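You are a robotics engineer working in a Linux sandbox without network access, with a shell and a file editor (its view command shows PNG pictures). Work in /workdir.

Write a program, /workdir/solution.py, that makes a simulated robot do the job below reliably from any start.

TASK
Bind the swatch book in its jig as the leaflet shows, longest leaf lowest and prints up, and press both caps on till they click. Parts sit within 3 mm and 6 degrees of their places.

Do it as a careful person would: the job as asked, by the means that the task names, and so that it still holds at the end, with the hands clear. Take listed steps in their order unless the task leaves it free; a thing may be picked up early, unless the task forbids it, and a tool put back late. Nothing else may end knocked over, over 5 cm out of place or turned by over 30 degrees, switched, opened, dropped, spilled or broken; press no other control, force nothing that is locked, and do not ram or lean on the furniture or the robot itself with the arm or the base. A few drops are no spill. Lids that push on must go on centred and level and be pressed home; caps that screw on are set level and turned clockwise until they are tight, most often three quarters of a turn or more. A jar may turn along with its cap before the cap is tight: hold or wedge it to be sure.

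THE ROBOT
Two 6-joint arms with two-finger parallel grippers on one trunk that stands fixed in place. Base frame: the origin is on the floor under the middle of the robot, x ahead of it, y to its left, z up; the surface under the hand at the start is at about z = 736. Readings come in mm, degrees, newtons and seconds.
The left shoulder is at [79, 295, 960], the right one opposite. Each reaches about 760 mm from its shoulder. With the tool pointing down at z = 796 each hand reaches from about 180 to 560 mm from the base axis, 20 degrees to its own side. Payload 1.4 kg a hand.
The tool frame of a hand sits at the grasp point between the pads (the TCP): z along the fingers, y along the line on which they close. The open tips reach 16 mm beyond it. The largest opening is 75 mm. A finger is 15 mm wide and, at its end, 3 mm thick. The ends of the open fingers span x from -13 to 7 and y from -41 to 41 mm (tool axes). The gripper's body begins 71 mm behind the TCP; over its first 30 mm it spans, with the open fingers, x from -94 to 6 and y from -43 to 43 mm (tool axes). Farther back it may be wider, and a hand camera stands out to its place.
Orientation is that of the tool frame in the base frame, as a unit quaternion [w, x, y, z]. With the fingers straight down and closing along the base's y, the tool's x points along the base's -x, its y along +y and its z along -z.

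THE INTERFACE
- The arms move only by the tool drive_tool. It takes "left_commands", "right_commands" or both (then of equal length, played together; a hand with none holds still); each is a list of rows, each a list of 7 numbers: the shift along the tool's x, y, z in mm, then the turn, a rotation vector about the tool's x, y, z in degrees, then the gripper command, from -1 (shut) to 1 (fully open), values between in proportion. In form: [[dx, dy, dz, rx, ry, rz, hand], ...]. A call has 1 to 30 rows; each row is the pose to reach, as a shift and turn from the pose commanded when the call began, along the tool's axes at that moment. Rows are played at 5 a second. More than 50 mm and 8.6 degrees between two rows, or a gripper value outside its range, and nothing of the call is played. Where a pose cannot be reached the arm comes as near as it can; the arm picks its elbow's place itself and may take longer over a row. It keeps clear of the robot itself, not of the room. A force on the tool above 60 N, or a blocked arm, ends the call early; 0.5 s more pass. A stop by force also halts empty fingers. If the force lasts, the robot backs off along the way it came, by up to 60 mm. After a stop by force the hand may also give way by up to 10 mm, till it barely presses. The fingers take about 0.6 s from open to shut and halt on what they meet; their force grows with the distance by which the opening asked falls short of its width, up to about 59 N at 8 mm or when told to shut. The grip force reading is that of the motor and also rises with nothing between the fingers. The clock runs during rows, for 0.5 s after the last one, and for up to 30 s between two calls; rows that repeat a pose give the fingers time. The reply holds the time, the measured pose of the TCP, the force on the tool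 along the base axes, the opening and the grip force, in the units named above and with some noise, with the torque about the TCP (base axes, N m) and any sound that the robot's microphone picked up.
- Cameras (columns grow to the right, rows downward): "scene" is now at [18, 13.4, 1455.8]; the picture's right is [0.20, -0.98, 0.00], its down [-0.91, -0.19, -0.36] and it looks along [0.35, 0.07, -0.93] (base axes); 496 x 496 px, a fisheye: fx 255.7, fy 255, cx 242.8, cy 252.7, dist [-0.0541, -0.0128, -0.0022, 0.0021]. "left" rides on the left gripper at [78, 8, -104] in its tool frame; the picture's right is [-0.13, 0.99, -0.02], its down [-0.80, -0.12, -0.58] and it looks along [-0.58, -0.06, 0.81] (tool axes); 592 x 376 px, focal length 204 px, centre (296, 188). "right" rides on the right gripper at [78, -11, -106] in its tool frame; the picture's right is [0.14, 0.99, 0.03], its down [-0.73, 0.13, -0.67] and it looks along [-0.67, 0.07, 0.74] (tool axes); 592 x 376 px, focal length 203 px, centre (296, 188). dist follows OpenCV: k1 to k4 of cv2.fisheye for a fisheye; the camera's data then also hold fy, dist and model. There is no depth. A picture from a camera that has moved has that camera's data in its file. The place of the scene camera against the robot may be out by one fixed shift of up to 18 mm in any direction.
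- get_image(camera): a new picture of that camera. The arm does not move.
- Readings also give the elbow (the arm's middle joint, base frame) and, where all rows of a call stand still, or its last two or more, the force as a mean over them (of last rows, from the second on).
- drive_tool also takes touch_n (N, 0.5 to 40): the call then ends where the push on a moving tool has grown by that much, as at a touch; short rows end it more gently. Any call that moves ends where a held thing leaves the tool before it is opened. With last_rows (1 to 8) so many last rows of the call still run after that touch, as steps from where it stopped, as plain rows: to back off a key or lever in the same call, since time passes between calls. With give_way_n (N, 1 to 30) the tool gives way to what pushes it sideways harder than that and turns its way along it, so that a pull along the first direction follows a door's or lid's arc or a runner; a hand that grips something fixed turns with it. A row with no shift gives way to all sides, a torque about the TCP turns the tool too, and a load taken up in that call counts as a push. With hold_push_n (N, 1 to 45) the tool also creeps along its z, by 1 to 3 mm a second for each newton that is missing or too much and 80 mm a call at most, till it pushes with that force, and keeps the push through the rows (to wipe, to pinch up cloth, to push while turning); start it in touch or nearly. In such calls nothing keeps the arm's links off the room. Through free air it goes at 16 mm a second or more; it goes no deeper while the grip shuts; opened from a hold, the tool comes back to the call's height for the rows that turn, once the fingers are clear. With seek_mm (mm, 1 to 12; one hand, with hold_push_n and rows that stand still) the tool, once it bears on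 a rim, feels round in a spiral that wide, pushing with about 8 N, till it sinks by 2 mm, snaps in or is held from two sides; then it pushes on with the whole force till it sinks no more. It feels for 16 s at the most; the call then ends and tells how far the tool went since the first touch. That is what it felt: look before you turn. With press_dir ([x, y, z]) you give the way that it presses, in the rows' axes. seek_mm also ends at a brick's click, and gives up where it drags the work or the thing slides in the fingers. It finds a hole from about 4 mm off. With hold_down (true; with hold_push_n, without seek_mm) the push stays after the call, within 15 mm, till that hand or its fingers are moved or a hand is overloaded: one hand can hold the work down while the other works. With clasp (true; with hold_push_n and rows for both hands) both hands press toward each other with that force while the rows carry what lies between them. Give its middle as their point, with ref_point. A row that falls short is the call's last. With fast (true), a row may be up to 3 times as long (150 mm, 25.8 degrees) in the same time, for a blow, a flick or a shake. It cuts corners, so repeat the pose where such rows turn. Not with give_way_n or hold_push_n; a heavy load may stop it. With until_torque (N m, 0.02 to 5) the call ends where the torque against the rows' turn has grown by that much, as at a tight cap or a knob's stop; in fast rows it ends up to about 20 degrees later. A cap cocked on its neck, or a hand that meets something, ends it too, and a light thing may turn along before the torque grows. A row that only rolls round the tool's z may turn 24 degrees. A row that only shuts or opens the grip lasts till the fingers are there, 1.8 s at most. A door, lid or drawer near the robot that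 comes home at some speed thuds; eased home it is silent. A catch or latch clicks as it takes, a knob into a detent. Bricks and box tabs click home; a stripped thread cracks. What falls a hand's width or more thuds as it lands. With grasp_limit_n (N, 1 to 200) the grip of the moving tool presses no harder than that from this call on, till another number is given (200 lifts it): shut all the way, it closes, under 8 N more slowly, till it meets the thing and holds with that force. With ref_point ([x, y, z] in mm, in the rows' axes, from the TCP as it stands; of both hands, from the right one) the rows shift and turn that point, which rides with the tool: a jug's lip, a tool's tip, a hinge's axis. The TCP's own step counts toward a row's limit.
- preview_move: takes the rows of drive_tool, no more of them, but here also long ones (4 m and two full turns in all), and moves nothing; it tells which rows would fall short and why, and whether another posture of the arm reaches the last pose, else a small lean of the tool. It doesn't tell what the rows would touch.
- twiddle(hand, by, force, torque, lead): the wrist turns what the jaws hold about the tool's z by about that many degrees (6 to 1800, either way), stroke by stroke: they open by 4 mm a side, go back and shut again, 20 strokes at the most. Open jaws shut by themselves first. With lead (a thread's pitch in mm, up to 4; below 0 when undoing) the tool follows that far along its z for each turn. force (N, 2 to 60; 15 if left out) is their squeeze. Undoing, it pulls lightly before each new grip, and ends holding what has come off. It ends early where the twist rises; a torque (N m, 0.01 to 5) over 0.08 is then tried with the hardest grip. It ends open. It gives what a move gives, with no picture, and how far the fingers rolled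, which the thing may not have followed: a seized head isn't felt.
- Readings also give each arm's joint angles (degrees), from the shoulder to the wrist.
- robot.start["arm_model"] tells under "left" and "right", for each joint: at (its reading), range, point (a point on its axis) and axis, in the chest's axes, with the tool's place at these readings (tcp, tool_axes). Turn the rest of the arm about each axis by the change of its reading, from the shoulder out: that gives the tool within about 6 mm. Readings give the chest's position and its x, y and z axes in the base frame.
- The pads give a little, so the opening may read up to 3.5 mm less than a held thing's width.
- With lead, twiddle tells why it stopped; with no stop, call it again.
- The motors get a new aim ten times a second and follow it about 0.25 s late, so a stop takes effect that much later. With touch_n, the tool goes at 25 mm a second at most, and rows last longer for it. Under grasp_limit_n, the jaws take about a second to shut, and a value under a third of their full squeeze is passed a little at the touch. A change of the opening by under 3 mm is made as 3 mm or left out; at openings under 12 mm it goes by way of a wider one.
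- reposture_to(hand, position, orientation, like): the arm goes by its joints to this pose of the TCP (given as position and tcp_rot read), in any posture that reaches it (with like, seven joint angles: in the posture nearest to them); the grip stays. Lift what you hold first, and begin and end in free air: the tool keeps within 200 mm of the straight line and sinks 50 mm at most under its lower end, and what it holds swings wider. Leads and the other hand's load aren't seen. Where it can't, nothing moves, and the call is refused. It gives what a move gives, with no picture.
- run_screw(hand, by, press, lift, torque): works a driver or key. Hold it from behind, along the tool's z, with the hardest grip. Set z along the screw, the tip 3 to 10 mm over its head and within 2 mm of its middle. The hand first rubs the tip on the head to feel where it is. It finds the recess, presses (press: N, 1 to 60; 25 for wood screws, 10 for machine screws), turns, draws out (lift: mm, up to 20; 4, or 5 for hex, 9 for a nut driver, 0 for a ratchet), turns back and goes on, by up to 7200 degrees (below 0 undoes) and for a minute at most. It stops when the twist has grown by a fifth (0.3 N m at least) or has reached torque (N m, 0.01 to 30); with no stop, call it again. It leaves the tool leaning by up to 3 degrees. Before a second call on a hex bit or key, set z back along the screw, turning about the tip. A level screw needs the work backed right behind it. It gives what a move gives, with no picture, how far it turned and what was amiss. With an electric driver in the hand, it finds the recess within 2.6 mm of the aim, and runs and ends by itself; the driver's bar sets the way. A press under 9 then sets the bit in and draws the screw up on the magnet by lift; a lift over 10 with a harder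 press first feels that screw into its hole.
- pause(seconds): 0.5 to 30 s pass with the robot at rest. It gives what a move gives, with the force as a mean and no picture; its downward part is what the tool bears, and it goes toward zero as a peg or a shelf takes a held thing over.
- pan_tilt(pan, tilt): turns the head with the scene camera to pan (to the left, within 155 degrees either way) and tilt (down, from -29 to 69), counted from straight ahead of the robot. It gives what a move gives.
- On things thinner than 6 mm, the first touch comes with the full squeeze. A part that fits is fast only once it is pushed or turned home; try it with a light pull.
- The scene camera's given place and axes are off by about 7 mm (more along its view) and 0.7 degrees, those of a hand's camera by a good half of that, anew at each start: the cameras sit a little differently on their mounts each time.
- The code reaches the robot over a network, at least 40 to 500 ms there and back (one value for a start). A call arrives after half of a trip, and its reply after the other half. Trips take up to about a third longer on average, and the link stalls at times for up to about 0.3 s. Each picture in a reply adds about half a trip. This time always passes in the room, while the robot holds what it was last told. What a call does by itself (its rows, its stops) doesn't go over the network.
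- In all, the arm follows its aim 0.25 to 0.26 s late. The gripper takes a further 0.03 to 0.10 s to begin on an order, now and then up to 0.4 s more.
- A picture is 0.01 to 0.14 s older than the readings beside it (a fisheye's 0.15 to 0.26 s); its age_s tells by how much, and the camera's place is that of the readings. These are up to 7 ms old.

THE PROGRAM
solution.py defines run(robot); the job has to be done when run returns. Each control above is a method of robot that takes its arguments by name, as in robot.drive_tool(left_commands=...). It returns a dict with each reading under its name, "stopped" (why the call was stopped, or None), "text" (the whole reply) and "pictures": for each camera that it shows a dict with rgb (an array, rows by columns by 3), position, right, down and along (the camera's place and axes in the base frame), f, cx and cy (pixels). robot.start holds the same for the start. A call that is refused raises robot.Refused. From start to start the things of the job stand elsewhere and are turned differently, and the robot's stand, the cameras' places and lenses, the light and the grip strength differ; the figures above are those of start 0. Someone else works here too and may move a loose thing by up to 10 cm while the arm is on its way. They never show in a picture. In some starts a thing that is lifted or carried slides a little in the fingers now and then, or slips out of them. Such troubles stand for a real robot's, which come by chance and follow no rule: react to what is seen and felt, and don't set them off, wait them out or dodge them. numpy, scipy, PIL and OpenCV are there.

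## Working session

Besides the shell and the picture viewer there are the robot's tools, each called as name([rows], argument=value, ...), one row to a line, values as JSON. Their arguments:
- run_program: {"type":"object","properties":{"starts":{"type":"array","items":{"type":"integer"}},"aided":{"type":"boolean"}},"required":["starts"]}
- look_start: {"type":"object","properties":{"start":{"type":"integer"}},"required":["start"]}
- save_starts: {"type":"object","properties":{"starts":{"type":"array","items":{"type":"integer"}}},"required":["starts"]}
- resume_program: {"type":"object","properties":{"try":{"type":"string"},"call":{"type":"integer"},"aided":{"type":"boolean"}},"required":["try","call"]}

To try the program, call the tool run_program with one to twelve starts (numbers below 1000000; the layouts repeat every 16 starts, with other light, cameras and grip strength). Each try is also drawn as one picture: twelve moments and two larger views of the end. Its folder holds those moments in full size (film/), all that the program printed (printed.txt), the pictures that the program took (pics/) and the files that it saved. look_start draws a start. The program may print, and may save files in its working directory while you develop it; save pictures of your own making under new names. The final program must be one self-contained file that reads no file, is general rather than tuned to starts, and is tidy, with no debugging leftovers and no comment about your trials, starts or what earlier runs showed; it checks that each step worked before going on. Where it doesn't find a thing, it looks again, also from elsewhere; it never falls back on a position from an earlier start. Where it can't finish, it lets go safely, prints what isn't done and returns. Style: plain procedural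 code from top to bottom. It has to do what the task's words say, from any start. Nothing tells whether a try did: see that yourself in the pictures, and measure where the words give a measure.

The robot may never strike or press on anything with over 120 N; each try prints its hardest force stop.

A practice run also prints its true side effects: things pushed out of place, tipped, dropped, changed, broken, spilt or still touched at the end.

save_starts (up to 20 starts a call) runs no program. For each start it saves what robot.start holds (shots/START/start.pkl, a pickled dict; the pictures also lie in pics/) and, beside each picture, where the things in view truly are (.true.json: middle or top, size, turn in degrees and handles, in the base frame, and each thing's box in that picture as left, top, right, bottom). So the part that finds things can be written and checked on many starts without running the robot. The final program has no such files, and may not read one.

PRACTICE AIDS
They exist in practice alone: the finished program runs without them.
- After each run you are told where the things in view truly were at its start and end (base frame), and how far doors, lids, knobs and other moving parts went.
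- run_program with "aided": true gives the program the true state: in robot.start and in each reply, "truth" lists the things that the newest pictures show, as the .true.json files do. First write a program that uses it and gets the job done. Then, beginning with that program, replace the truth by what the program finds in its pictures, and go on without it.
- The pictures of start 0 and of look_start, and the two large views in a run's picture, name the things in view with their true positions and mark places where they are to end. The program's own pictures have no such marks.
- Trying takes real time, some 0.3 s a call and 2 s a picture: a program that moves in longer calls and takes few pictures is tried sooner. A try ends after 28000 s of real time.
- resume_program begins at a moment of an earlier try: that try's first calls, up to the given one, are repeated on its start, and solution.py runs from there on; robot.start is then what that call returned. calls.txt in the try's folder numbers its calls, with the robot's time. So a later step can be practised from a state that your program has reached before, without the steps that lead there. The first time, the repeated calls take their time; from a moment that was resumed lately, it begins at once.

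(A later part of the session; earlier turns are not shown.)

```bash
cd /workdir && cat dev/move.py dev/setup.py
```

```text
# ---------------------------------------------------------------- moving and looking

TIP = 15.7  # the fingertips' reach beyond the TCP
# Per joint: how far friction keeps it behind its command (going down, going up), the run-up from which it comes to
# rest repeatably, its range, and its stiffness in N mm a radian.
TRAIL = np.array([[-0.35, -1.8, -0.7, -0.7, -0.8, -0.75], [0.35, 1.35, 0.7, 0.6, 0.8, 0.75]])
RUN_UP = np.array([0.7, 0.9, 0.7, -1.7, 1.7, 1.0])
RANGE = np.array([[-140, -85, 10, -89, -89, -119.5], [140, 110, 165, 89, 89, 119.5]])
STIFFNESS = np.array([80, 76, 76, 11, 10, 10]) * 1000.0


class Setback(Exception):
    """A step did not work."""


def read(arm, reply):
    hand, side = arm["hand"], SIDE[arm["hand"]]
    swing, lift, _, elbow, pitch, lean, roll = reply[hand + "_joint angles"]
    q = np.array([-side * swing, lift, elbow, pitch, side * (90 - lean), -side * roll])
    q += np.linalg.pinv(slopes(arm, q)[:3]) @ (reply[hand + "_position"] - forward(arm, q)[:3, 3])
    arm.update(joints=q, width=reply[hand + "_grip_width"], force=reply[hand + "_wrist_force"])


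def new_arm(robot, hand):
    arm = arm_links(robot.start["arm_model"][hand], robot.start["chest position"])
    arm.update(robot=robot, hand=hand, error=np.zeros(6), trail=TRAIL.copy(), kick=1.6 * TRAIL, opening=OPEN,
               held=None, parked=False)
    read(arm, robot.start)
    mount = inv(tool(arm)) @ camera_pose(robot.start["pictures"][hand])
    arm.update(aim=arm["joints"], given_mount=mount, mount=mount, lens=robot.start["pictures"][hand])
    return arm


def tool(arm):
    return forward(arm, arm["joints"] + arm["error"])


def reaches(arm, T, margin=2):
    return joints_for(arm, T, arm["error"])[1] > margin


def raised(T, height):
    return pose((0, 0, height)) @ T


def tool_at(place, heading, pitch=0, roll=0):
    """The tool with its fingertips at a place and its camera toward heading; pitch brings the camera overhead."""
    return pose(place, (0, 0, heading)) @ pose(turn=(180 + roll, 0, 0)) @ pose(turn=(0, pitch, 0)) @ pose((0, 0, -TIP))


def bearing(arm, point):
    return np.degrees(np.arctan2(*(point - arm["base"])[1::-1]))


def leaned(arm, T, pivot, lean):
    """T tipped about a pivot toward the arm, which lets the arm reach farther."""
    return pose(pivot, put(pose(turn=(0, 0, bearing(arm, pivot))), (0, -lean, 0))) @ pose(-pivot) @ T


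def play(arm, aims, hold=0, **options):
    """Command the joints through these angles, in as many rows as that takes."""
    rows = [arm["aim"]]
    for aim in np.clip(aims, *RANGE):
        step = inv(forward(arm, rows[-1])) @ forward(arm, aim)
        rows += list(np.linspace(rows[-1], aim, int(max(norm(step[:3, 3]) / 42, norm(turn_of(step)) / 7.5)) + 2)[1:])
    rows = rows[1:] + rows[-1:] * hold
    while rows:
        steps = [inv(forward(arm, arm["aim"])) @ forward(arm, q) for q in rows[:30]]
        commands = [np.r_[D[:3, 3], turn_of(D), 2 * arm["opening"] / OPEN - 1].tolist() for D in steps]
        reply = arm["robot"].drive_tool(**{arm["hand"] + "_commands": commands}, **options)
        read(arm, reply)
        arm.update(aim=arm["joints"] if reply["stopped"] else rows[:30][-1], parked=False)
        if reply["stopped"]:
            raise Setback(reply["stopped"])
        rows = rows[30:]
    return reply


def follow(arm, poses, hold=0):
    """Bring the tool through these poses, each joint commanded ahead by as much as it trails."""
    last, lead, aims = arm["joints"], arm["aim"] - arm["joints"], []
    for T in poses:
        q = joints_for(arm, T, arm["error"])[0]
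        last, lead = q, np.clip(lead + 12 * (q - last), *arm["trail"])
        aims.append(q + lead)
    return play(arm, aims, hold)


def between(A, B, part):
    T = A @ pose(turn=part * turn_of(inv(A) @ B))
    T[:3, 3] += part * (B - A)[:3, 3]
    return T


def eased(count):
    return (1 - np.cos(np.linspace(0, np.pi, int(count) + 5)[1:])) / 2


def line(A, B):
    return [between(A, B, part) for part in eased(max(norm((B - A)[:3, 3]) / 15, norm(turn_of(inv(A) @ B)) / 4))]


def move(arm, T):
    follow(arm, line(tool(arm), T), 3)


def settle(arm, T):
    """Come down to a pose with every joint taking its run-up, and note how far each then trails."""
    q = joints_for(arm, T, arm["error"])[0]
    follow(arm, line(tool(arm), forward(arm, q - RUN_UP + arm["error"])), 1)
    move(arm, T)
    side = (RUN_UP > 0).astype(int), range(6)
    arm["trail"][side] = np.clip(arm["trail"][side] + 0.6 * (q - arm["joints"]), TRAIL[side] - 1, TRAIL[side] + 1)


def swung(arm, T, height):
    """The tool pose T raised by a turn of the shoulder alone."""
    q = joints_for(arm, T)[0]
    q[1] += height / slopes(arm, q)[2, 1]
    return forward(arm, q)


def take_aim(arm, goal):
    """Tap the wrist joints, which stick when moved slowly, till the shoulder alone will bring the held thing to goal.

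    Returns the number of taps."""
    for taps in range(12):
        q, T = arm["joints"], tool(arm) @ arm["held"]
        J = slopes(arm, q + arm["error"], arm["held"])[[0, 1, 2, 5]]
        need = np.linalg.solve(J[:, [1, 3, 4, 5]], np.r_[(goal - T)[:3, 3], turn_of(goal @ inv(T))[2]])
        need = np.r_[0, 0, 0, need[1:]]
        if norm(J @ need) < 0.4 + 0.02 * taps:
            break
        need = np.clip(need, -0.7, 0.7) * (abs(need) * np.linalg.norm(J, axis=0) > 0.2)
        rest, side = q + arm["trail"].mean(0), ((need > 0).astype(int), range(6))
        play(arm, [rest, rest + (need != 0) * (arm["kick"][side] + 2 * need), rest], 1)
        arm["kick"][side] += (need != 0) * np.clip(need + q - arm["joints"], -0.3, 0.3)
        arm["kick"] = TRAIL * np.clip(arm["kick"] / TRAIL, 0.7, 4)
    return taps


def dip(arm, goal, depth):
    """Lower the held thing by the shoulder to the height of goal, and from there straight down."""
    drop = (goal - tool(arm) @ arm["held"])[2, 3]
    way = [swung(arm, tool(arm), drop * part) for part in (0.05, 0.1, 0.4, 0.7, 1)]
    follow(arm, way + [raised(way[-1], -z) for z in np.linspace(0, depth, int(depth / 2.5) + 2)[1:]], 3)


def travel(arm, T, height):
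    """Up to a height, round the arm's base and down to a pose; what the hand holds stays level on the way."""
    ends = [raised(X, max(0, height - X[2, 3])) for X in (tool(arm), T)]
    slants = [inv(pose(X[:3, 3] * [1, 1, 0], (0, 0, heading_of(X)))) @ X for X in ends]
    first, last = (joints_for(arm, X)[0] for X in ends)
    way = line(tool(arm), ends[0]) if tool(arm)[2, 3] < height else []
    for part in eased(abs(last - first).max() / 4):
        X = forward(arm, first + part * (last - first))
        way.append(pose(X[:3, 3] * [1, 1, 0], (0, 0, heading_of(X))) @ between(*slants, part))
    follow(arm, way + (line(ends[1], T) if T[2, 3] < height else []), 3)


def grip_to(arm, opening, **options):
    arm["opening"] = min(opening, OPEN)
    play(arm, [arm["aim"]], 1 if opening else 4, **options)


def balanced(view, table):
    view["clear"] = np.pad(view["clear"][2:-2, 2:-2], 2)
    view["colour"] = (view["rgb"] / table_colour(view, table)).astype(np.float32)
    return view


def look(job, arm):
    view = dict(job["robot"].get_image(camera=arm["hand"])["pictures"][arm["hand"]])
    arm["joints"] = joints_for(arm, camera_pose(view) @ inv(arm["given_mount"]))[0]
    view.update(joints=arm["joints"], pose=tool(arm) @ arm["mount"],
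                clear=beside_gripper(view, arm["mount"], arm["width"]))
    return balanced(view, job["table"])


def park(job, arm):
    if not arm["parked"]:
        side = SIDE[arm["hand"]]
        travel(arm, tool_at((200, 500 * side, job["table"] + 200), 180 + 55 * side), job["table"] + 120)
        arm["parked"] = True


def go(job, arm, T):
    """Travel clear of the things on the table, with the other arm out of the way."""
    for other in job["arms"]:
        if other is not arm:
            park(job, other)
    travel(arm, T, job["table"] + 85)


def lookout(arm, point, heading, height, back=35, pitch=15):
    """The tool pose in reach, most like the one asked for, from which the hand's camera looks down on a point."""
    choices = itertools.product(range(-12, 61, 3), range(-180, 180, 10))
    for lean, turn in sorted(choices, key=lambda c: 4 * abs(c[0]) + abs(c[1])):
        T = leaned(arm, pose(point, (0, 0, heading + turn)) @ tool_at((-back, 0, height), 0, pitch), point, lean)
        if reaches(arm, T, 3):
            return T
    raise Setback("out of reach")


def survey(job):
    """The whole table as the head's camera sees it."""
    for arm in job["arms"]:
        park(job, arm)
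    view = dict(job["robot"].get_image(camera="scene")["pictures"]["scene"])
    view.update(pose=job["head_error"] @ camera_pose(view), clear=np.ones(view["rgb"].shape[:2], np.float32))
    if job["leaflet"] is not None:
        hide(view["clear"], pixels(view, put(inv(view["pose"]), job["leaflet"])))
    return balanced(view, job["table"])
# ---------------------------------------------------------------- getting to know the place


def find_jig(job):
    for pan, tilt in (0, 60), (20, 55), (-20, 55), (0, 68):
        job["robot"].pan_tilt(pan=pan, tilt=tilt)
        view = survey(job)
        T = match(view, JIG_BOXES, job["table"] + 8, (200, 750), (-400, 400), range(0, 180, 3), 3)[0][1]
        view["jig"], quality = fit_jig(view, inv(view["pose"]) @ T, (10, 10, 5, 0.3, 0.3, 4), (4, 2))
        if quality > 0.5:
            T = view["pose"] @ view["jig"]
            job["jig"] = pose(T[:3, 3], (0, 0, heading_of(T)))
            return view
    raise Setback("the jig was not found")


def look_at_jig(job, arm, T):
    go(job, arm, T)
    view = look(job, arm)
    x, y, z = job["jig"][:3, 3]
    T = match(view, JIG_BOXES, z, (x - 50, x + 50), (y - 50, y + 50), heading_of(job["jig"]) + np.arange(-12, 13, 3))
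    view["jig"], quality = fit_jig(view, inv(view["pose"]) @ T[0][1], (20, 20, 20, 5, 5, 5), (18, 12, 8, 4, 2))
    say('jig view', arm['hand'], quality)  #D
    return [view] if quality > 0.55 else []


def calibrate(job, scene):
    """The jig is level and of known size: views of it tell by how much each arm's joints and cameras read wrong."""
    middle, sightings = job["jig"][:3, 3], []
    for arm in job["arms"][::-1]:
        views = []
        for turn, height in (100, 70), (35, 130), (-35, 70), (-100, 130), (0, 100), (70, 100), (-70, 100):
            if len(views) < 4:
                views += look_at_jig(job, arm, lookout(arm, middle, 180 + bearing(arm, middle) + turn, height, -10, 8))
        if len(views) < 3:
            raise Setback("the jig was not seen from close by")
        arm["mount"], quality = fit_mount(views, arm["given_mount"])
        say('mount', quality, (arm['mount'] - arm['given_mount'])[:3, 3])  #D
        sightings += [(arm, view) for view in views]

    def misfit(x):
        job["jig"] = pose(middle + x[12:15], (0, 0, heading_of(scene["pose"] @ scene["jig"]) + x[15]))
        job["arms"][0]["error"], job["arms"][1]["error"] = x[:6], x[6:12]
        gaps = [inv(job["jig"]) @ forward(arm, view["joints"] + arm["error"]) @ arm["mount"] @ view["jig"]
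                for arm, view in sightings]
        spread = 2 * [0.5, 1.6, 2.4, 2.7, 1.4, 2] + [8, 8, 10, 0.5]
        return np.concatenate([np.r_[D[:3, 3] / 2, turn_of(D) / 0.6] for D in gaps] + [x / spread])

    x = least_squares(misfit, np.zeros(16), loss="soft_l1").x
    say('calib', x, misfit(x).std())  #D
    misfit(x)
    job["table"] = job["jig"][2, 3] - BOARD_THICK
    seen = scene["pose"] @ scene["jig"]
    job["head_error"] = job["jig"] @ inv(pose(seen[:3, 3], (0, 0, heading_of(seen))))
    scene["pose"] = job["head_error"] @ scene["pose"]
    job["leaflet"] = leaflet_outline(scene, job["table"], heading_of(job["jig"]))


def nearest_arm(job, point):
    return min(job["arms"], key=lambda arm: norm(arm["base"] - point))


def tips(job):
    """The point midway between the posts' tips, in the jig's frame."""
    return raised(job["book"], job["size"] * POST_TOP)


def see_tips(job, view, reach=5):
    """Note where the posts now stand, since the back cover can shift in the jig."""
    seen, shine = fit_tips(view, job["size"], view["jig"] @ tips(job), reach)
    view["tips"] = seen, job["size"]  #D
    say(' tips', (inv(view["jig"]) @ seen)[:2, 3], shine)  #D
    if shine > 0.08:
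        job["book"][:2, 3] = (inv(view["jig"]) @ seen)[:2, 3]
    return shine > 0.08


def see_jig(job, view, guess):
    """The jig's pose as this view has it."""
    for spread, reaches in ((3, 3, 3, 0.5, 0.5, 0.7), (8, 4)), ((8, 8, 8, 1, 1, 2), (16, 10, 6, 3)):
        view["jig"], quality = fit_jig(view, inv(view["pose"]) @ guess, spread, reaches)
        view["book"] = job["book"].copy(), job["size"]  #D
        if quality > 0.7:
            break
    if quality < 0.5:
        raise Setback("the jig is not where it was expected")
    return view["pose"] @ view["jig"]


def find_posts(job):
    """Measure the back cover and the tips of its posts against the jig, at whichever end of it they stand."""
    for _ in range(4):
        point, heading = put(job["jig"], (POST_X, 0, POST_TOP)), heading_of(job["jig"])
        arm = nearest_arm(job, point)
        views = []
        for height, back in (70, 45), (30, 30):
            views += look_at_jig(job, arm, lookout(arm, point, heading, height, back))
        if len(views) == 2:
            cover, size, quality = fit_cover(views[0])
            cover[2, 3] = FENCE if size > RECESS else 0
            job.update(size=size, book=cover @ pose((size * POST_X, 0, 0)))
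            say('cover', six(job["book"]), size, quality)  #D
            if see_tips(job, views[1], 7):
                job["home"] = job["book"][:2, 3].copy()
                return
        job["jig"] = job["jig"] @ pose(turn=(0, 0, 180))
    raise Setback("the posts were not found")
```

```bash
cd /workdir && cat dev/leaves.py
```

```text
# ---------------------------------------------------------------- the leaves

HOVER = 6.0  # a thing is lined up this far above the posts' tips


def middle_of(job, name):
    return np.array([job["size"] * (HEAD - LEAVES[name][0] / 2), 0, 0])


def seat(job, name):
    """Where a leaf belongs, in the jig's frame."""
    return raised(job["book"], job["size"] * (COVER_THICK + THICK * (1 + list(LEAVES).index(name))))


def leaf_guesses(job, name, last):
    if last is not None:
        yield last
    found = match(survey(job), leaf_boxes(name, job["size"]), job["table"] + 18, (170, 780), (-580, 580),
                  range(0, 360, 4), count=5)
    say('scene', name, [(round(float(score), 2), T[:2, 3].round()) for score, T in found])  #D
    yield from (T for score, T in found if score > 0.6 * found[0][0])


def find_leaf(job, name, last):
    for guess in leaf_guesses(job, name, last):
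        middle = put(guess, middle_of(job, name))
        arm = nearest_arm(job, middle)
        for height in 100, 60:
            go(job, arm, lookout(arm, middle, heading_of(guess), height, 30 + middle_of(job, name)[0]))
            place, quality = spot_leaf(look(job, arm), name, job["size"], middle, 60)
            say('found', name, quality, six(place))  #D
            if quality > 0.7:
                return place
    raise Setback("not found")


def leaf_grips(job, name):
    """(cost, tool pose in the leaf's frame, whether the camera then looks down through the holes), cheapest first."""
    middle, grips = -middle_of(job, name)[0], []
    stations = [(back, 0) for back in (20, 30, 40, 50, middle) if back < 2 * middle]
    stations += [(middle, roll) for roll in (4, -4, 8, -8, 12, -12)]
    for (back, roll), turn, pitch in itertools.product(stations, (0, 180), range(-30, 31, 5)):
        depth = job["size"] * (THICK + HALF * np.sin(np.radians(abs(roll))))
        cost = abs(back - 40) / 10 + abs(pitch - 9) / 5 + 2 * abs(roll) + turn / 30
        grips.append((cost, tool_at((-back, 0, -depth), turn, pitch, roll), turn == roll == 0 <= pitch and back <= 50))
    return sorted(grips, key=lambda grip: grip[0])


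def bare_spots(job, corners, headings):
    """(cost, pose) of places on the table close beside the jig where a thing with this outline can be put down."""
    view, spots = survey(job), []
    clutter = likeness(view, "clutter")
    low, high = corners.min(0)[:2] - 18, corners.max(0)[:2] + 18
    x, y = np.meshgrid(*[np.arange(a, b, 2.0) for a, b in zip(low, high)])
    near_side = np.sign(inv(job["jig"])[1, 3])
    for along, out, heading in itertools.product(range(-150, 151, 25), (95, 110, 125, 140), headings):
        T = job["jig"] @ pose((along, near_side * out, -BOARD_THICK), (0, 0, heading)) @ pose(-corners[:4].mean(0))
        points = put(T, np.dstack([x, y, 0 * x]))
        uv, seen = plane_pixels(view, points[..., 0], points[..., 1], job["table"])
        covered = 4 * np.maximum(sample(clutter, uv), 1 - seen).sum()
        if covered < 120:
            spots.append((covered / 10 + abs(along) / 100 + out / 50, T))
    say('spots', len(spots))  #D
    return sorted(spots, key=lambda spot: spot[0])


def works_at(arm, T):
    return reaches(arm, T) and reaches(arm, raised(T, 25))


def binding_grips(job, name):
    """(cost, arm, grip, tilt of the leaf about its length) with which the leaf can be brought over the posts."""
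    ways = []
    for arm, (cost, grip, sees_holes) in itertools.product(job["arms"], leaf_grips(job, name)):
        tilts = [tilt for tilt in sorted(range(-10, 11, 2), key=abs) if sees_holes
                 and reaches(arm, job["jig"] @ seat(job, name) @ pose(turn=(tilt, 0, 0)) @ grip, 3.5)]
        for tilt in tilts[:1]:
            camera = tips(job) @ pose((0, 0, HOVER + THICK), (tilt, 0, 0)) @ grip @ arm["mount"]
            jig_end = pixels(arm["lens"], put(inv(camera), [(BOARD_X, SCREW[1], 0), (BOARD_X, -SCREW[1], 0)]))
            ways.append((cost + abs(tilt) / 1.5 + 1.5 * sum(jig_end[:, 1] < 8) ** 2, arm, grip, tilt))
    return sorted(ways, key=lambda way: way[0])


def shunned(job, T):
    """Extra cost for a grip like one that has failed."""
    return 4 * sum(norm((T - other)[:3, 3]) < 8 and norm(turn_of(inv(T) @ other)) < 25 for other in job["failed"])


def plan_leaf(job, name, place):
    """(arm, grip, tilt, spot): the leaf goes onto the posts with that tilt, or else to a spot for a new grip."""
    binding = binding_grips(job, name)
    ways = [(cost + shunned(job, place @ grip), arm, grip, tilt, None) for cost, arm, grip, tilt in binding
            if works_at(arm, place @ grip)]
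    if min([way[0] for way in ways], default=99) > binding[0][0] + 7:
        picks = [(cost + shunned(job, place @ grip), arm, grip) for cost, grip, _ in leaf_grips(job, name)
                 for arm in job["arms"] if works_at(arm, place @ grip)]
        picks.sort(key=lambda pick: pick[0])
        outline = job["size"] * oblong(HEAD - LEAVES[name][0], HEAD, HALF, -THICK)
        for extra, spot in bare_spots(job, outline, range(-45, 46, 15)):
            onward = next((cost for cost, arm, grip, _ in binding if reaches(arm, spot @ grip, 7)), None)
            fitting = (pick for pick in picks if onward is not None and works_at(pick[1], spot @ pick[2]))
            ways += [(4 + cost + extra + onward, arm, grip, 0, spot) for cost, arm, grip in itertools.islice(fitting, 1)]
    if not ways:
        raise Setback("out of reach")
    return min(ways, key=lambda way: way[0])[1:]


def see_leaf(job, view, name, guess):
    fits = []
    for reach, tilts in (0, (0,)), (10, (0,)), (16, (0, 7, -7, 15, -15)):
        fits.append(fit_leaf(view, name, job["size"], inv(view["pose"]) @ guess, reach, tilts))
        seen, quality = max(fits, key=lambda fit: fit[1])
        if quality > 0.85:
            break
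    view["leaf"] = name, seen, job["size"]  #D
    view["q"] = quality  #D
    if quality < 0.6:
        say('leaf quality', quality)  #D
        raise Setback("not where it was expected")
    return view["pose"] @ seen


def close_in(arm, target, see):
    """Come down onto a grip, checked by see(), which tells where the grip lies by the hand's camera."""
    bias = 0.3
    for _ in range(7):
        settle(arm, raised(target, 13))
        target = see(target)
        off = inv(raised(target, 13)) @ tool(arm)
        say(' over', six(off))  #D
        if abs(off[0, 3]) < 3 and abs(off[1, 3]) < 1.5 and norm(turn_of(off)) < 2.5:
            move(arm, raised(target, bias))
            high = (tool(arm) - see(target))[2, 3]
            say(' high', high)  #D
            if -1.5 < high < 1.3 or bias < -2 and high < 2.3:
                return
            bias += 0.3 - high
    raise Setback("the fingers did not get into place")


def take_leaf(job, arm, name, place, grip):
    grip_to(arm, 2 * HALF * job["size"] + 13)
    go(job, arm, raised(place @ grip, 50))
    place, quality = spot_leaf(look(job, arm), name, job["size"], put(place, middle_of(job, name)), 25)
    say('take', arm['hand'], six(grip), quality, six(place))  #D
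    if quality < 0.6 or not reaches(arm, place @ grip, 0.5):
        job["failed"].append(raised(tool(arm), -50))
        raise Setback("it has moved")
    job["failed"].append(place @ grip)
    close_in(arm, place @ grip, lambda T: see_leaf(job, look(job, arm), name, T @ inv(grip)) @ grip)
    grip_to(arm, 0, grasp_limit_n=25)
    say('width', arm['width'], (arm["width"] + 0.85) / (2 * HALF), job["size"])  #D
    if abs(arm["width"] - 2 * HALF * job["size"]) > 3.5:
        raise Setback("the grip missed")
    if name == "floral leaf":
        job["size"] = (arm["width"] + 0.85) / (2 * HALF)
        job["book"][2, 3] = FENCE if job["size"] > RECESS else 0
    move(arm, raised(tool(arm), 30))
    arm["held"] = inv(grip)
    see_held_leaf(job, arm, name)
    say('held', six(grip @ arm['held']))  #D


def see_held_leaf(job, arm, name):
    """A view in which the held leaf is measured anew and then masked out."""
    view = look(job, arm)
    place = see_leaf(job, view, name, tool(arm) @ arm["held"])
    arm["held"] = inv(tool(arm)) @ place
    outline = job["size"] * oblong(HEAD - LEAVES[name][0], HEAD, HALF, -THICK / 2)
    hide(view["clear"], pixels(view, put(inv(view["pose"]) @ place, outline)), 4)
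    return view


def let_go(arm, room=13):
    grip_to(arm, arm["width"] + room)
    arm["held"] = None
    move(arm, raised(tool(arm), 45))


def put_down(job, arm, spot):
    go(job, arm, raised(spot @ inv(arm["held"]), 10))
    move(arm, raised(spot @ inv(arm["held"]), -1))
    let_go(arm)


def thread_leaf(job, arm, name, tilt):
    """Lower the held leaf over the posts and let go of it."""
    def entry():
        return jig @ tips(job) @ pose((0, 0, THICK + abs(tilt) / 8 - 0.5), (tilt, 0, 0))

    jig = job["jig"]
    go(job, arm, raised(entry(), HOVER + 10) @ inv(arm["held"]))
    jig = see_jig(job, see_held_leaf(job, arm, name), jig)
    for _ in range(6):
        settle(arm, swung(arm, entry() @ inv(arm["held"]), HOVER))
        for _ in range(4):
            jig = see_jig(job, see_held_leaf(job, arm, name), jig)
            off = six(inv(entry()) @ tool(arm) @ arm["held"])  #D
            taps = take_aim(arm, entry())
            say(' hover', off, 'taps', taps)  #D
            if taps <= 1:
                break
        dip(arm, entry(), 6)
        jig = see_jig(job, see_held_leaf(job, arm, name), jig)
        say(' entered', six(inv(entry()) @ tool(arm) @ arm["held"]))  #D
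        if (tool(arm) @ arm["held"] - entry())[2, 3] < -3:
            break
        settle(arm, entry() @ pose((-20, 0, HOVER + 4)) @ inv(arm["held"]))
        view = see_held_leaf(job, arm, name)
        jig = see_jig(job, view, jig)
        see_tips(job, view)
    else:
        raise Setback("the holes did not go over the posts")
    move(arm, jig @ seat(job, name) @ pose((0, 0, 1.5 + abs(tilt) / 2), (tilt, 0, 0)) @ inv(arm["held"]))
    let_go(arm)


def is_bound(job, name):
    """Whether the leaf lies flat and square on the stack."""
    arm = binding_grips(job, name)[0][1]
    go(job, arm, lookout(arm, (job["jig"] @ tips(job))[:3, 3], heading_of(job["jig"]), 35, 30))
    view = look(job, arm)
    jig = see_jig(job, view, job["jig"])
    see_tips(job, view)
    off = inv(jig @ seat(job, name)) @ see_leaf(job, view, name, jig @ seat(job, name))
    say('bound', name, view['q'], view['print'], six(off), put(off, middle_of(job, name)) - middle_of(job, name))  #D
    return True


def bind_leaf(job, name):
    place = None
    job["failed"] = []
    for _ in range(4):
        try:
            place = find_leaf(job, name, place)
            arm, grip, tilt, spot = plan_leaf(job, name, place)
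            take_leaf(job, arm, name, place, grip)
            if spot is not None:
                put_down(job, arm, spot)
                place = spot
                continue
            thread_leaf(job, arm, name, tilt)
            if is_bound(job, name):
                return
        except Setback as setback:
            say('SETBACK', setback)  #D
            for arm in job["arms"]:
                if not arm["parked"]:
                    let_go(arm)
    raise Setback("gave up")
```

```bash
cd /workdir && cat dev/caps.py dev/job.py dev/dbg.py; cat p.sh; cat dev/ed.py
```

```text
# ---------------------------------------------------------------- the caps

CAP_GRIP = 4.5  # the fingertips' height above a cap's mouth


def post(job, which):
    """A post's tip, in the jig's frame."""
    return tips(job) @ pose(job["size"] * PAIR[which])


def cap_guesses(job, last):
    if last is not None:
        yield last
    found = match(survey(job), CAP_BOXES, job["table"] + 8, (170, 820), (-580, 580), [0], 2, 5)
    say('scene caps', [(round(float(score), 2), T[:2, 3].round()) for score, T in found])  #D
    yield from (T for score, T in found if score > 0.25)


def find_cap(job, last):
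    """Pose of a loose cap, and the view that shows it."""
    for guess in cap_guesses(job, last):
        arm = nearest_arm(job, guess[:3, 3])
        if norm((guess - job["jig"] @ tips(job))[:2, 3]) > 40:
            go(job, arm, lookout(arm, guess[:3, 3], 180 + bearing(arm, guess[:3, 3]), 70, 10, 5))
            view = look(job, arm)
            place, quality = spot_cap(view, job["size"], (*guess[:2, 3], job["table"]), 40)
            view["cap"] = inv(view["pose"]) @ place, job["size"]  #D
            say('found cap', quality, six(place))  #D
            if quality > 0.5:
                return pose(place[:3, 3]), view
    raise Setback("not found")


def cap_holds(arm, point, pitch):
    """The tool poses in reach that hold a cap standing at a point."""
    poses = [tool_at(point + CAP_GRIP * UP, heading, pitch) for heading in range(0, 360, 10)]
    return [T for T in poses if reaches(arm, T, 4) and reaches(arm, raised(T, 25))]


def crowding(view, T):
    """The share of the ground under the open fingers that is not bare table."""
    x, y = np.meshgrid(np.arange(-16, 10.0), np.r_[-22:-10, 11:23])
    points = put(pose(put(T, (0, 0, TIP)), (0, 0, heading_of(T))), np.dstack([x, y, 0 * x]))
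    return sample(view["wood"], plane_pixels(view, *points.transpose(2, 0, 1))[0]).mean()


def plan_cap(job, which, place, view):
    """(arm, tool pose at the cap, tool pose where it is taken, whether that is the post or a spot for a new grip)."""
    view["wood"] = likeness(view, "wood")
    tip, picks, binding = (job["jig"] @ post(job, which))[:3, 3], [], []
    for arm, pitch in itertools.product(job["arms"], range(-45, 21, 5)):
        holds = [(60 * crowding(view, T) + abs(joints_for(arm, T)[0][5]) / 100 + shunned(job, T), arm, pitch, T)
                 for T in cap_holds(arm, place[:3, 3], pitch)]
        picks += sorted(holds, key=lambda way: way[0])[:1]
        holds = [(abs(pitch - 15) / 2.5 + abs(heading_of(inv(job["jig"]) @ T) - 60) / 60, arm, pitch, T)
                 for T in cap_holds(arm, tip, pitch) if pitch >= 0]
        binding += sorted(holds, key=lambda way: way[0])[:1]
    ways = [(cost + more, arm, T, goal, True) for cost, arm, pitch, T in picks for more, other, same, goal in binding
            if other is arm and same == pitch]
    best, binder, binding_pitch, _ = min(binding, key=lambda way: way[0])
    if min([way[0] for way in ways], default=99) > best + 4:
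        for extra, spot in bare_spots(job, oblong(-2 * CAP_R, 2 * CAP_R, 2 * CAP_R), [0])[:20]:
            if len(cap_holds(binder, spot[:3, 3], binding_pitch)) > 3:
                ways += [(best + 3 + cost + extra + abs(pitch - 5) / 5 + norm(turn_of(inv(T) @ goal)) / 90, arm, T, goal, False)
                         for cost, arm, pitch, T in picks for goal in cap_holds(arm, spot[:3, 3], pitch)]
    if not ways:
        raise Setback("out of reach")
    return min(ways, key=lambda way: way[0])[1:]


def see_cap(job, view, guess, spread):
    seen, quality = fit_cap(view, job["size"], inv(view["pose"]) @ guess, spread, (9, 5, 3))
    view["cap"] = seen, job["size"]  #D
    view["q"] = quality  #D
    if quality < 0.4:
        say('cap quality', quality)  #D
        raise Setback("not where it was expected")
    return view["pose"] @ seen


def see_held_cap(job, arm):
    view = look(job, arm)
    arm["held"] = inv(tool(arm)) @ see_cap(job, view, tool(arm) @ arm["held"], (3, 1, 1, 0.5, 2, 0.01))
    return view


def take_cap(job, arm, place, T):
    grip = inv(place) @ T

    def see(target):
        cap = see_cap(job, look(job, arm), target @ inv(grip), (6, 6, 3, 0.01, 0.01, 0.01))
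        return pose(cap[:3, 3]) @ grip

    grip_to(arm, 2 * CAP_R * job["size"] + 16)
    go(job, arm, raised(T, 35))
    job["failed"].append(T)
    close_in(arm, see(T), see)
    cap = see(T) @ inv(grip)
    grip_to(arm, 0, grasp_limit_n=40)
    say('cap width', arm['width'], arm['width'] / job['size'])  #D
    if abs(arm["width"] + 1 - 2 * CAP_R * job["size"]) > 3:
        raise Setback("the grip missed")
    arm["held"] = inv(tool(arm)) @ pose(cap[:3, 3], (0, 0, heading_of(T)))
    say('held cap', six(arm['held']))  #D
    move(arm, raised(tool(arm), 30))
    see_held_cap(job, arm)
    say('held cap', six(arm['held']))  #D


def push(arm, start, force, point):
    """Bear straight down on a point of the tool: each joint is commanded as far off as its torque takes."""
    J = slopes(arm, arm["joints"] + arm["error"], pose(point))
    offset = np.degrees(np.degrees(-J[2]) * force / STIFFNESS)
    aim = start + offset + np.clip(3 * offset, *arm["trail"]) * 0
    return play(arm, np.linspace(arm["aim"], aim, 4)[1:], 2)


def set_cap(job, arm, which, goal):
    def entry():
        return pose((jig @ post(job, which))[:3, 3] - 0.5 * UP, (0, 0, heading_of(goal)))

    jig = job["jig"]
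    go(job, arm, raised(entry(), HOVER + 14) @ inv(arm["held"]))
    jig = see_jig(job, see_held_cap(job, arm), jig)
    for _ in range(4):
        settle(arm, swung(arm, entry() @ inv(arm["held"]), HOVER))
        for _ in range(4):
            jig = see_jig(job, see_held_cap(job, arm), jig)
            off = six(inv(entry()) @ tool(arm) @ arm["held"])  #D
            taps = take_aim(arm, entry())
            say(' hover', off, 'taps', taps, six(arm['held']))  #D
            if taps <= 1:
                break
        dip(arm, entry(), 6)
        jig = see_jig(job, see_held_cap(job, arm), jig)
        say(' entered', six(inv(entry()) @ tool(arm) @ arm["held"]), arm['aim'] - arm['joints'])  #D
        if (tool(arm) @ arm["held"] - entry())[2, 3] < -1.5:
            break
    start = arm["joints"]
    for force in 6, 10, 15, 20, 26, 32, 38, 45:
        reply = push(arm, start, force, arm["held"][:3, 3])
        jig = see_jig(job, see_held_cap(job, arm), jig)
        say(' press', force, arm['force'], six(inv(entry()) @ tool(arm) @ arm["held"]), arm['joints'] - start, six(arm['held']))  #D
        if "click" in reply["text"]:
            break
    push(arm, arm["joints"], 0, arm["held"][:3, 3])
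    let_go(arm, 7)


def cap_post(job, which):
    place = None
    job["failed"] = []
    for _ in range(4):
        try:
            place, view = find_cap(job, place)
            arm, T, goal, binds = plan_cap(job, which, place, view)
            say('plan', arm['hand'], six(T), six(goal), binds)  #D
            take_cap(job, arm, place, T)
            if not binds:
                place = pose(put(goal, (0, 0, TIP)) - CAP_GRIP * UP, (0, 0, heading_of(goal)))
                put_down(job, arm, place)
                continue
            set_cap(job, arm, which, goal)
            look(job, arm)
            return
        except Setback as setback:
            say('SETBACK', setback)  #D
            for arm in job["arms"]:
                if not arm["parked"]:
                    let_go(arm)
    raise Setback("gave up")
def run(robot):
    job = {"robot": robot, "arms": [new_arm(robot, hand) for hand in HANDS], "table": 740.0, "head_error": np.eye(4),
           "leaflet": None}
    calibrate(job, find_jig(job))
    find_posts(job)
    for name in LEAVES:
        checkpoint(job, name)  #D
        bind_leaf(job, name)
    for which in 0, 1:
        checkpoint(job, which)  #D
        cap_post(job, which)
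    survey(job)
import pickle
np.set_printoptions(precision=2, suppress=True, linewidth=170)
LOG=[]; TRUTH={}; SPY=[]
def say(*a):
    t=' '.join('%.3g'%x if isinstance(x,(float,np.floating)) and abs(x)<100 else str(np.round(x,1) if isinstance(x,(float,np.floating)) else x) for x in a); print('#%d'%SPY[0].n,t)
    if LOG: LOG[-1].setdefault('said',[]).append(t)
def six(D): return np.r_[D[:3,3],turn_of(D)].round(1)
class Spy:
    def __init__(s,robot): s.r=robot; s.start=robot.start; s.Refused=robot.Refused; s.n=0; s.note(robot.start); SPY.append(s)
    def note(s,r):
        for t in r.get('truth',[]): TRUTH[t['name'].replace(' swatch','') if t['name']!='post cap' else ('cap',*t['centre'][:2])]=t
    def __getattr__(s,k):
        def f(**kw):
            r=getattr(s.r,k)(**kw); s.n+=1; s.note(r); s.last=r
            ex=[l for l in r['text'].split('\n') if not l.startswith(('time','left_','right_','chest','head pan','left joints allow','right joints allow'))]
            if k!='get_image' and ex: say('REPLY',ex)
            return r
        return f
_look=look; _survey=survey; JOB=[]
def look(job,arm):
    v=_look(job,arm); v.update(hand=arm['hand'],mount=arm['mount'],width=arm['width'],table=job['table'],n=SPY[0].n,truth=SPY[0].last.get('truth')); LOG.append(v); return v
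def survey(job):
    JOB[:]=[job]; v=_survey(job); v.update(hand='scene',table=job['table'],n=SPY[0].n,truth=SPY[0].last.get('truth')); LOG.append(v); return v
CKPT={}
def checkpoint(job,key):
    j={k:v for k,v in job.items() if k!='robot'}; j['arms']=[{k:({x:y for x,y in v.items() if x!='rgb'} if k=='lens' else v) for k,v in a.items() if k!='robot'} for a in job['arms']]
    CKPT[key]=pickle.dumps(j); say('CHECKPOINT',key)
_run=run
def run(robot):
    try: _run(Spy(robot))
    except Exception:
        import traceback; print(traceback.format_exc()[-900:])
    finally:
        job={k:v for k,v in JOB[0].items() if k not in('robot','scene')}; job['arms']=[{k:v for k,v in a.items() if k!='robot'} for a in job['arms']]
        log=[{k:x for k,x in v.items() if k not in('colour','clear')} for v in LOG]
        for v in log: v['rgb']=cv2.imencode('.png',v['rgb'])[1]
        pickle.dump(dict(log=log,truth=TRUTH,job=job,ckpt=CKPT),open('log.pkl','wb')); print(' '*3000)
#!/bin/bash
# p.sh run [grep pattern]
for d in runs/$1; do echo "== $d"; grep -E "${2:-.}" $d/printed.txt | sed -E 's/ +/ /g; s/\[ /[/g; s/\. / /g; s/\.\]/]/g; s/ \]/]/g' | grep -v '^ $' | cut -c1-${3:-170}; done
def sub(f,a,b,new):
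    s=open(f).read(); i=s.index(a); k=s.index(b,i+1) if b else len(s); open(f,'w').write(s[:i]+new+s[k:])
def rep(f,a,b):
    s=open(f).read(); assert a in s,a; open(f,'w').write(s.replace(a,b))
def fun(f,new):
    "replace the function of the same name"
    import re
    s=open(f).read(); new=new.strip('\n'); i=s.index(new[:new.index('(')+1]); m=re.search(r'\n\n\n(?=\S)',s[i:]); open(f,'w').write(s[:i]+new+(s[i+m.start():] if m else '\n'))
```

```bash
cd /workdir && cat dev/vt.py dev/show.py dev/hist.py dev/tools.py dev/t_hov.py dev/t_post0.py dev/t_leaf.py; ls runs/019_start10 runs/019_start10/film; ./p.sh '019_start10' . 150 | head -120
```

```text
from kin import *
from tools import *
exec(open('/workdir/dev/vis.py').read())
exec(open('/workdir/dev/things.py').read())
from vis0 import draw,RUNS,scale_of,table_of
MO=pickle.load(open('/workdir/dev/mounts.pkl','rb'))
def mkview(d,e):
    v=dict(e['pic']); h=e['cam']
    if h=='scene': v['pose']=camera_pose(v); v['clear']=np.ones(v['rgb'].shape[:2],np.float32)
    else: v['pose']=e['read'][h]@MO[d,h]; v['clear']=beside_gripper(v,MO[d,h],e['r'][h+'_grip_width'])
    v['clear'][[0,1,-2,-1]]=0; v['clear'][:,[0,1,-2,-1]]=0
    v['colour']=(v['rgb']/table_colour(v,740)).astype(np.float32); return v
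exec(open('/workdir/dev/move.py').read())
def mkv(e):
    v=dict(e); v['rgb']=cv2.imdecode(e['rgb'],1)
    v['clear']=beside_gripper(v,e['mount'],e['width']) if 'mount' in e else np.ones(v['rgb'].shape[:2],np.float32); return balanced(v,e['table'])
def dots(v,P,box,k=3,col=(0,255,0),r=16):
    "zoomed crop box=(cx,cy,w,h) with camera-frame points P"
    o=(int(np.clip(box[0]-box[2]/2,0,v['rgb'].shape[1]-box[2])),int(np.clip(box[1]-box[3]/2,0,v['rgb'].shape[0]-box[3]))); im=zoom(v['rgb'],(*o,o[0]+box[2],o[1]+box[3]),k)
    for p in pixels(v,np.reshape(P,(-1,3))): cv2.circle(im,tuple((((p-o+.5)*k-.5)*16).astype(int).tolist()),r,col,-1,cv2.LINE_AA,4)
    return im
ER=pickle.load(open('/workdir/dev/errors.pkl','rb'))
def mkcal(d,e,D):
    v=mkview(d,e); h=e['cam']; a=D['arms'][h]; v['pose']=pose(-ER[d][:3])@forward(a,joints_for(a,e['read'][h])[0]+ER[d,h])@MO[d,h]; return v
from vt import *
import sys
D=load(sys.argv[1]); ims=[];lab=[]
for n in sys.argv[2:]:
    e=[e for e in D['log'] if e['n']<=int(n)][-1]; v=mkv(e); P=[np.zeros((1,3))]
    if 'leaf' in v: P.append(put(v['leaf'][1],leaf_strokes(v['leaf'][0],v['leaf'][2])[::2,0]))
    h,w=v['rgb'].shape[:2]
    ims.append(dots(v,np.concatenate(P),(w/2,h/2,w,h),1)[:376]); lab.append(e['n'])
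sheet(ims,3 if len(ims)>4 else 2,labels=lab)
from vt import *
import sys
D=load(sys.argv[1]); last={}
for e in D['log']:
    for t in e['truth'] or []:
        if t['name'].startswith(tuple(sys.argv[2:])):
            k=(t['centre'],t['yaw'],t['tilt'])
            if last.get(t['name'])!=k: print(e['n'],t['name'][:5],*[int(x) for x in (*k[0],k[1],k[2])],end=' | ')
            last[t['name']]=k
import pickle,glob,numpy as np,cv2
np.set_printoptions(precision=2, suppress=True, linewidth=170)
def load(d): return pickle.load(open(f'/workdir/runs/{d}/log.pkl','rb'))
def sheet(ims,cols,out='/workdir/pics/a.png',labels=None):
    h=max(i.shape[0] for i in ims);w=max(i.shape[1] for i in ims)
    W=np.zeros((h*((len(ims)+cols-1)//cols),w*cols,3),np.uint8)
    for k,i in enumerate(ims):
        i=np.ascontiguousarray(np.clip(i,0,255).astype(np.uint8))
        if i.ndim==2: i=np.dstack([i]*3)
        if labels:
            cv2.putText(i,str(labels[k]),(3,13),0,.45,(0,0,0),3);cv2.putText(i,str(labels[k]),(3,13),0,.45,(255,255,0),1)
        W[h*(k//cols):h*(k//cols)+i.shape[0],w*(k%cols):w*(k%cols)+i.shape[1]]=i
    cv2.imwrite(out,W[...,::-1])
def zoom(im,box,k): return cv2.resize(im[box[1]:box[3],box[0]:box[2]],None,fx=k,fy=k,interpolation=cv2.INTER_CUBIC)
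def plot(x,y,c,xr,yr,size=240,grid=.5):
    im=np.full((size,size,3),255,np.uint8); f=lambda a,b:(int((a/xr+1)/2*size),int((1-b/yr)/2*size))
    for g in np.arange(-10,10)*grid: cv2.line(im,f(-xr,g),f(xr,g),(200,)*3 if g else (0,0,0))
    cv2.line(im,f(0,-yr),f(0,yr),(0,0,0)); im[:,0]=0; im[0]=0
    for a,b,k in zip(x,y,c): cv2.circle(im,f(a,b),2,[(255,0,0),(255,160,0),(0,0,255),(0,170,200)][int(k)],-1)
    return im
from vt import *
import sys
for d in sys.argv[1:]:
    D=load(d); prev=None; A={a['hand']:a for a in D['job']['arms']}; print(A['left']['trail'])
    for e in D['log']:
        if 'book' in e and 'leaf' in e:
            b,s=e['book']; J=e['pose']@e['jig']@raised(b,34*s); L=e['pose']@e['leaf'][1]; a=A[e['hand']]
            if any('hover' in t for t in e.get('said',[])) and prev and prev[2]:
                tool_=e['pose']@inv(e['mount']); q=joints_for(a,prev[0]@pose((0,0,9.9))@inv(prev[1]),a['error'])[0]
                print(e['n'],'read',(inv(prev[0])@L)[:3,3].round(1)-[0,0,9.9],'jig',(inv(prev[0])@J)[:3,3].round(1),'dq',(e['joints']-q).round(1))
            prev=J,e['mount']@e['leaf'][1],any('hover' in t for t in e.get('said',[]))
from vt import *
ims=[];lab=[];rng=np.random.default_rng(0)
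for d in ('014_start1','019_start1','019_start10'):
    D=load(d)
    for e in D['log']:
        sd=' '.join(e.get('said',[]))
        if 'book' in e and 'leaf' in e and not any(k in sd for k in('hover','entered','down')):
            v=mkv(e); b,s=e['book']; k=list(LEAVES).index(e['leaf'][0])+('bound' in sd)
            if 'bound' not in sd: hide(v['clear'],pixels(v,put(e['leaf'][1],s*oblong(13-LEAVES[e['leaf'][0]][0],13,27,-2))),2)
            J=v['jig']
            T,sh=fit_tips(v,s,J@raised(b,34*s),8,k and s*(29-3.9*k),(0,1))
            P=put(T,s*PAIR); c=pixels(v,P).mean(0)
            ims.append(dots(v,P,(c[0],c[1]+4,84,44),3,r=12)); lab.append('%d %.2f'%(e['n'],sh))
    for e in D['log']:
        if e['n'] in(417,468,474,476,488,512): print(e['n'],[(t['name'][:5],t['centre'],t['foot_top_z']) for t in e['truth'] if t['name'] in('post cap','title cover','back cover')])
sheet(ims,5,labels=lab)
from vt import *
from multiprocessing import Pool
cv2.setNumThreads(1)
def one(d):
    D=load(d); tr=D['truth']; s=scale_of(tr); tb=table_of(tr); R=[]
    for e in D['log']:
        if e['tag'][:-3] not in tr: continue
        t=tr[e['tag'][:-3]]; name=t['name'].replace(' swatch',''); v=mkcal(d,e,D)
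        T,q=spot_leaf(v,name,s,(*t['centre'][:2],tb+22),110)
        c=put(T,[s*(13-LEAVES[name][0]/2),0,-2])
        R.append(dict(d=d,e=e,v=v,T=T,q=q,s=s,name=name,err=np.r_[c-t['centre'],(heading_of(T)-t['yaw'])%360-180,np.degrees(np.arccos(T[2,2])),t['tilt']]))
    return R
with Pool(2) as p: R=sum(p.map(one,RUNS),[])
pickle.dump(R,open('/tmp/lv.pkl','wb'))
for n in LEAVES: print(n,np.percentile([r['q'] for r in R if r['name']==n],[0,10,50,100]))
for a,b in zip(R[::2],R[1::2]):
    D=inv(a['T'])@b['T']
    if min(a['q'],b['q'])<.8 or norm(turn_of(D))>2.5 or norm(D[:3,3])>5: print(a['d'][9:],a['name'],np.round([a['q'],b['q']],2),b['err'],D[:3,3],turn_of(D))
print('tilt',np.percentile([r['err'][4] for r in R if r['err'][5]==0],[50,90,100]))
runs/019_start10:
calls.txt
film
film.png
log.pkl
pics
printed.txt
solution.py

runs/019_start10/film:
00_0s.png
01_54s.png
02_91s.png
03_153s.png
04_212s.png
05_333s.png
06_442s.png
07_622s.png
08_714s.png
09_872s.png
10_990s.png
11_1044s.png
== runs/019_start10
#7 jig view right 0.463
#9 jig view right 0.973
#11 jig view right 0.867
#13 jig view right 0.952
#15 jig view right 0.962
#15 mount 1 [4.42 2.62 -9.34]
#18 jig view left 0.932
#20 jig view left 0.893
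#22 jig view left 1
#24 jig view left 0.971
#24 mount 1 [-2.14 1.05 3.05]
#24 calib [-0.64 0.11 -0.1 -1.27 0.19 1.23 0.04 0.24 -0.19 0.69 1.94 -1.31 -2.06 -9.18 -9.67 0.05] 0.601
#26 jig view left 0.978
#28 jig view left 0.989
#28 cover [95 -0.1 0 0 0 -0] 0.976 1
#28 tips [95.62 -1.03] 0.35
#28 CHECKPOINT floral leaf
#31 scene floral leaf [(1.06, array([382., 151])), (0.83, array([436., 364])), (0.82, array([367., 128])), (0.73, array([369., 101])), (0.71, array([4
#33 found floral leaf 0.754 [431.5 346.3 764.1 -1.2 1.9 74.6]
#37 take left [-42.7 0 11.7 179.3 0 15.7] 0.929 [433.4 349.3 767.9 0.3 -0.2 75]
#40 over [0.8 1 0.6 -0.5 1.1 -0]
#42 high -0.26
#43 width 53 0.997 0.976
#45 held [0.2 -0 -2.1 -0.1 -1.2 -0]
#53 hover [-3.1 -0 6.2 -0.4 0.9 -0.5] taps 3
#59 hover [-1.5 -3.4 7.4 -2 0.6 0.3] taps 5
#60 hover [-1.8 -2.1 6.3 -1.6 0.5 0.1] taps 0
#62 entered [-0.4 -0.2 -4.9 -1.1 -0.1 0.2]
#67 tips [96.17 -0.02] 0.201
#67 bound floral leaf 0.812 1.13 [0.6 0.4 1.5 6.6 -0.3 0] [0.55 0.34 0.92]
#67 CHECKPOINT striped leaf
#70 scene striped leaf [(1.31, array([248., -339])), (0.97, array([292., -156])), (0.81, array([235., -363])), (0.71, array([300., -131])), (0.64, arr
#73 found striped leaf 0.988 [244.9 -339.2 764.6 -1.9 -0.8 -105.1]
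#76 spots 38
#80 take right [-37.3 -0 11.6 -0 -170 -0] 1 [243.3 -341.2 762.2 -1.5 -0.2 -105.3]
#83 over [-1.2 -2.9 2.6 0.6 1 -0.2]
#86 over [1.8 -1.7 0.6 0.1 0.3 0.2]
#89 over [-0.4 -0.1 -1.1 0.4 0.4 0]
#91 high 0.332
#92 width 53.4 1 0.997
#94 held [0.7 -0.2 -1.7 0.1 1.5 -0.3]
#102 found striped leaf 0.883 [288.3 55.9 746.2 0.4 -0.8 82.9]
#108 take left [-42.7 0 11.6 179.3 0 15.7] 0.824 [285.5 55.2 746.9 0.7 -0.7 83.2]
#111 over [-1.5 -1.8 1 0.1 0.7 0.4]
#114 over [2.6 -1.9 1.1 -4.8 0.1 -1]
#117 over [0.6 2.4 0.5 6.3 0.9 0.9]
#120 over [-0.1 0.9 -1.7 -0.6 -0.2 -0]
#122 high 2.27
#125 over [-0.9 -1.2 0.7 -0.7 0.3 -0.5]
#127 high 1.62
#130 over [1.4 -0.7 0.8 -0.1 0.1 -0.2]
#132 high 1.3
#133 width 53 0.997 0.997
#135 held [-2.7 0.5 -1.7 -0.1 0.4 0.7]
#141 hover [0.1 -2.1 4.9 -1.1 -0.2 0] taps 1
#143 entered [0.1 0.1 -5 -0.4 -0.6 0]
#148 tips [96.2 -0.31] 0.185
#148 bound striped leaf 0.9 0.979 [0.3 -0.1 2.2 0.3 -0.5 0.1] [0.35 -0.19 1.58]
#148 CHECKPOINT spotted leaf
#151 scene spotted leaf [(1.16, array([512., 291])), (0.9, array([472., 143])), (0.66, array([520., 316])), (0.62, array([464., 118])), (0.56, array([
#154 found spotted leaf 0.944 [509.7 289.5 765.1 0.5 -0.8 74.7]
#157 take left [-42.7 0 11.6 179.3 0 15.7] 0.958 [509.1 288.2 764.5 0.6 -0.2 74.8]
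#160 over [-1.4 2.3 -1.8 -0.1 0.3 -0]
#163 over [1.1 1.4 -0.5 -0.2 0 0]
#165 high 1.63
#168 over [-0.9 1.5 0.3 -0 0.2 -0]
#170 high 0.246
#171 width 53.4 1 0.997
#173 held [-0.9 0.4 0.4 0.5 -0.7 0.4]
#182 hover [-3.8 -1.6 7.4 -1.3 -3.2 0.6] taps 4
#187 hover [-2 -3.2 9 -2.2 -4 -0] taps 4
#191 hover [-2.2 -2 7.9 -1.6 -3.4 0.1] taps 3
#195 hover [-2 -3.1 8.1 -1.9 -3.5 0] taps 3
#197 entered [0.2 -0.5 -3.5 -1.3 -4.4 -0.1]
#202 tips [96.19 -0.66] 0.0941
#202 bound spotted leaf 0.829 1.07 [0.4 0.2 2.6 0.6 7.7 1.2] [1 -1.1 10.61]
#202 CHECKPOINT zigzag leaf
#205 scene zigzag leaf [(1.2, array([341., 335])), (0.93, array([287., 228])), (0.63, array([356., 356])), (0.59, array([257., 327])), (0.57, array([2
#208 found zigzag leaf 1 [339.1 335.2 764.4 0.3 0.3 64.9]
#211 take left [-42.7 0 11.6 179.3 0 15.7] 1 [337.8 335.8 764.2 0.5 0.1 65.4]
#214 over [0.2 -2.2 2.8 0.9 0.2 0.1]
#217 over [0.3 -0.2 0 0 0.2 -0]
#219 high 0.0439
#220 width 53 0.997 0.997
#222 held [-0.4 -0 -0.3 -0.3 0.3 0]
#233 hover [-3.7 -2.7 7.7 -1.6 2.3 0.3] taps 5
#241 hover [-1.9 -4.1 8.8 -1.8 2.6 0.3] taps 7
#252 hover [-1.6 -3.5 8.8 -0.6 3.5 0.1] taps 10
#255 hover [-3.2 -2.8 11.4 -0.3 -3 -0.3] taps 2
#257 entered [0.6 -0.4 -1.6 -0.1 -3.5 0.3]
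#260 tips [96.6 -0.85] 0.253
#265 hover [-1.9 -2.3 8.6 -1.3 -1.4 0.5] taps 2
#275 hover [-1.8 -2.8 8.7 -2.1 -2.7 -0.1] taps 9
#278 hover [-2.3 -2.4 8.6 -2.2 -2.7 0.1] taps 2
#281 hover [-1.9 -3.1 8.9 -2.6 -2.8 0.1] taps 2
#283 entered [0.2 -0.4 -1.1 -2.4 -3.3 0.1]
#286 tips [96.27 -1.15] 0.258
#296 hover [-3.1 -1.1 5 -0.3 0.4 -0.1] taps 7
#299 hover [-1.4 -2.5 6.2 -1.3 -0.4 0] taps 2
#307 hover [-0.8 -2.8 6.7 -1.8 -0.3 0.4] taps 7
#309 hover [-0.7 -2.3 6.7 -1.5 -0.4 -0] taps 1
#311 entered [0.3 -0.1 -1.8 -0.7 -0.6 0]
#314 tips [96.02 -1.29] 0.298
#319 hover [-1.6 -1.7 6.7 3.3 1.4 0.4] taps 2
#320 hover [-1.7 -2 6.7 1.9 1.4 0.1] taps 0
#322 entered [0.5 0.8 -4.5 1.1 -0.3 -0]
#327 tips [96.15 -1] 0.132
#327 bound zigzag leaf 0.818 1.17 [-0.1 -0.1 0.9 -0.2 0 0.4] [-0.06 -0.34 0.98]
#327 CHECKPOINT title cover
#330 scene title cover [(1.11, array([356., -291])), (0.47, array([400., -211])), (0.44, array([488., -363])), (0.43, array([406., -335])), (0.43, arr
#333 found title cover 0.961 [353.4 -288.6 763.6 -0.5 0.1 -93.7]
#336 spots 144
#340 take right [-42.7 0 11.6 179.3 0 15.7] 1 [353.5 -288.2 763.2 -0.4 -0.1 -93.8]
#343 over [-0.5 -2.5 -1 0.9 -0.6 -0.1]
#346 over [-1.6 0.3 0.5 -0.1 -0.3 0.1]
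#348 high 1.45
#351 over [-0.4 0.4 0.5 0 -0.2 -0]
#353 high 0.333
#354 width 53 0.997 0.997
```

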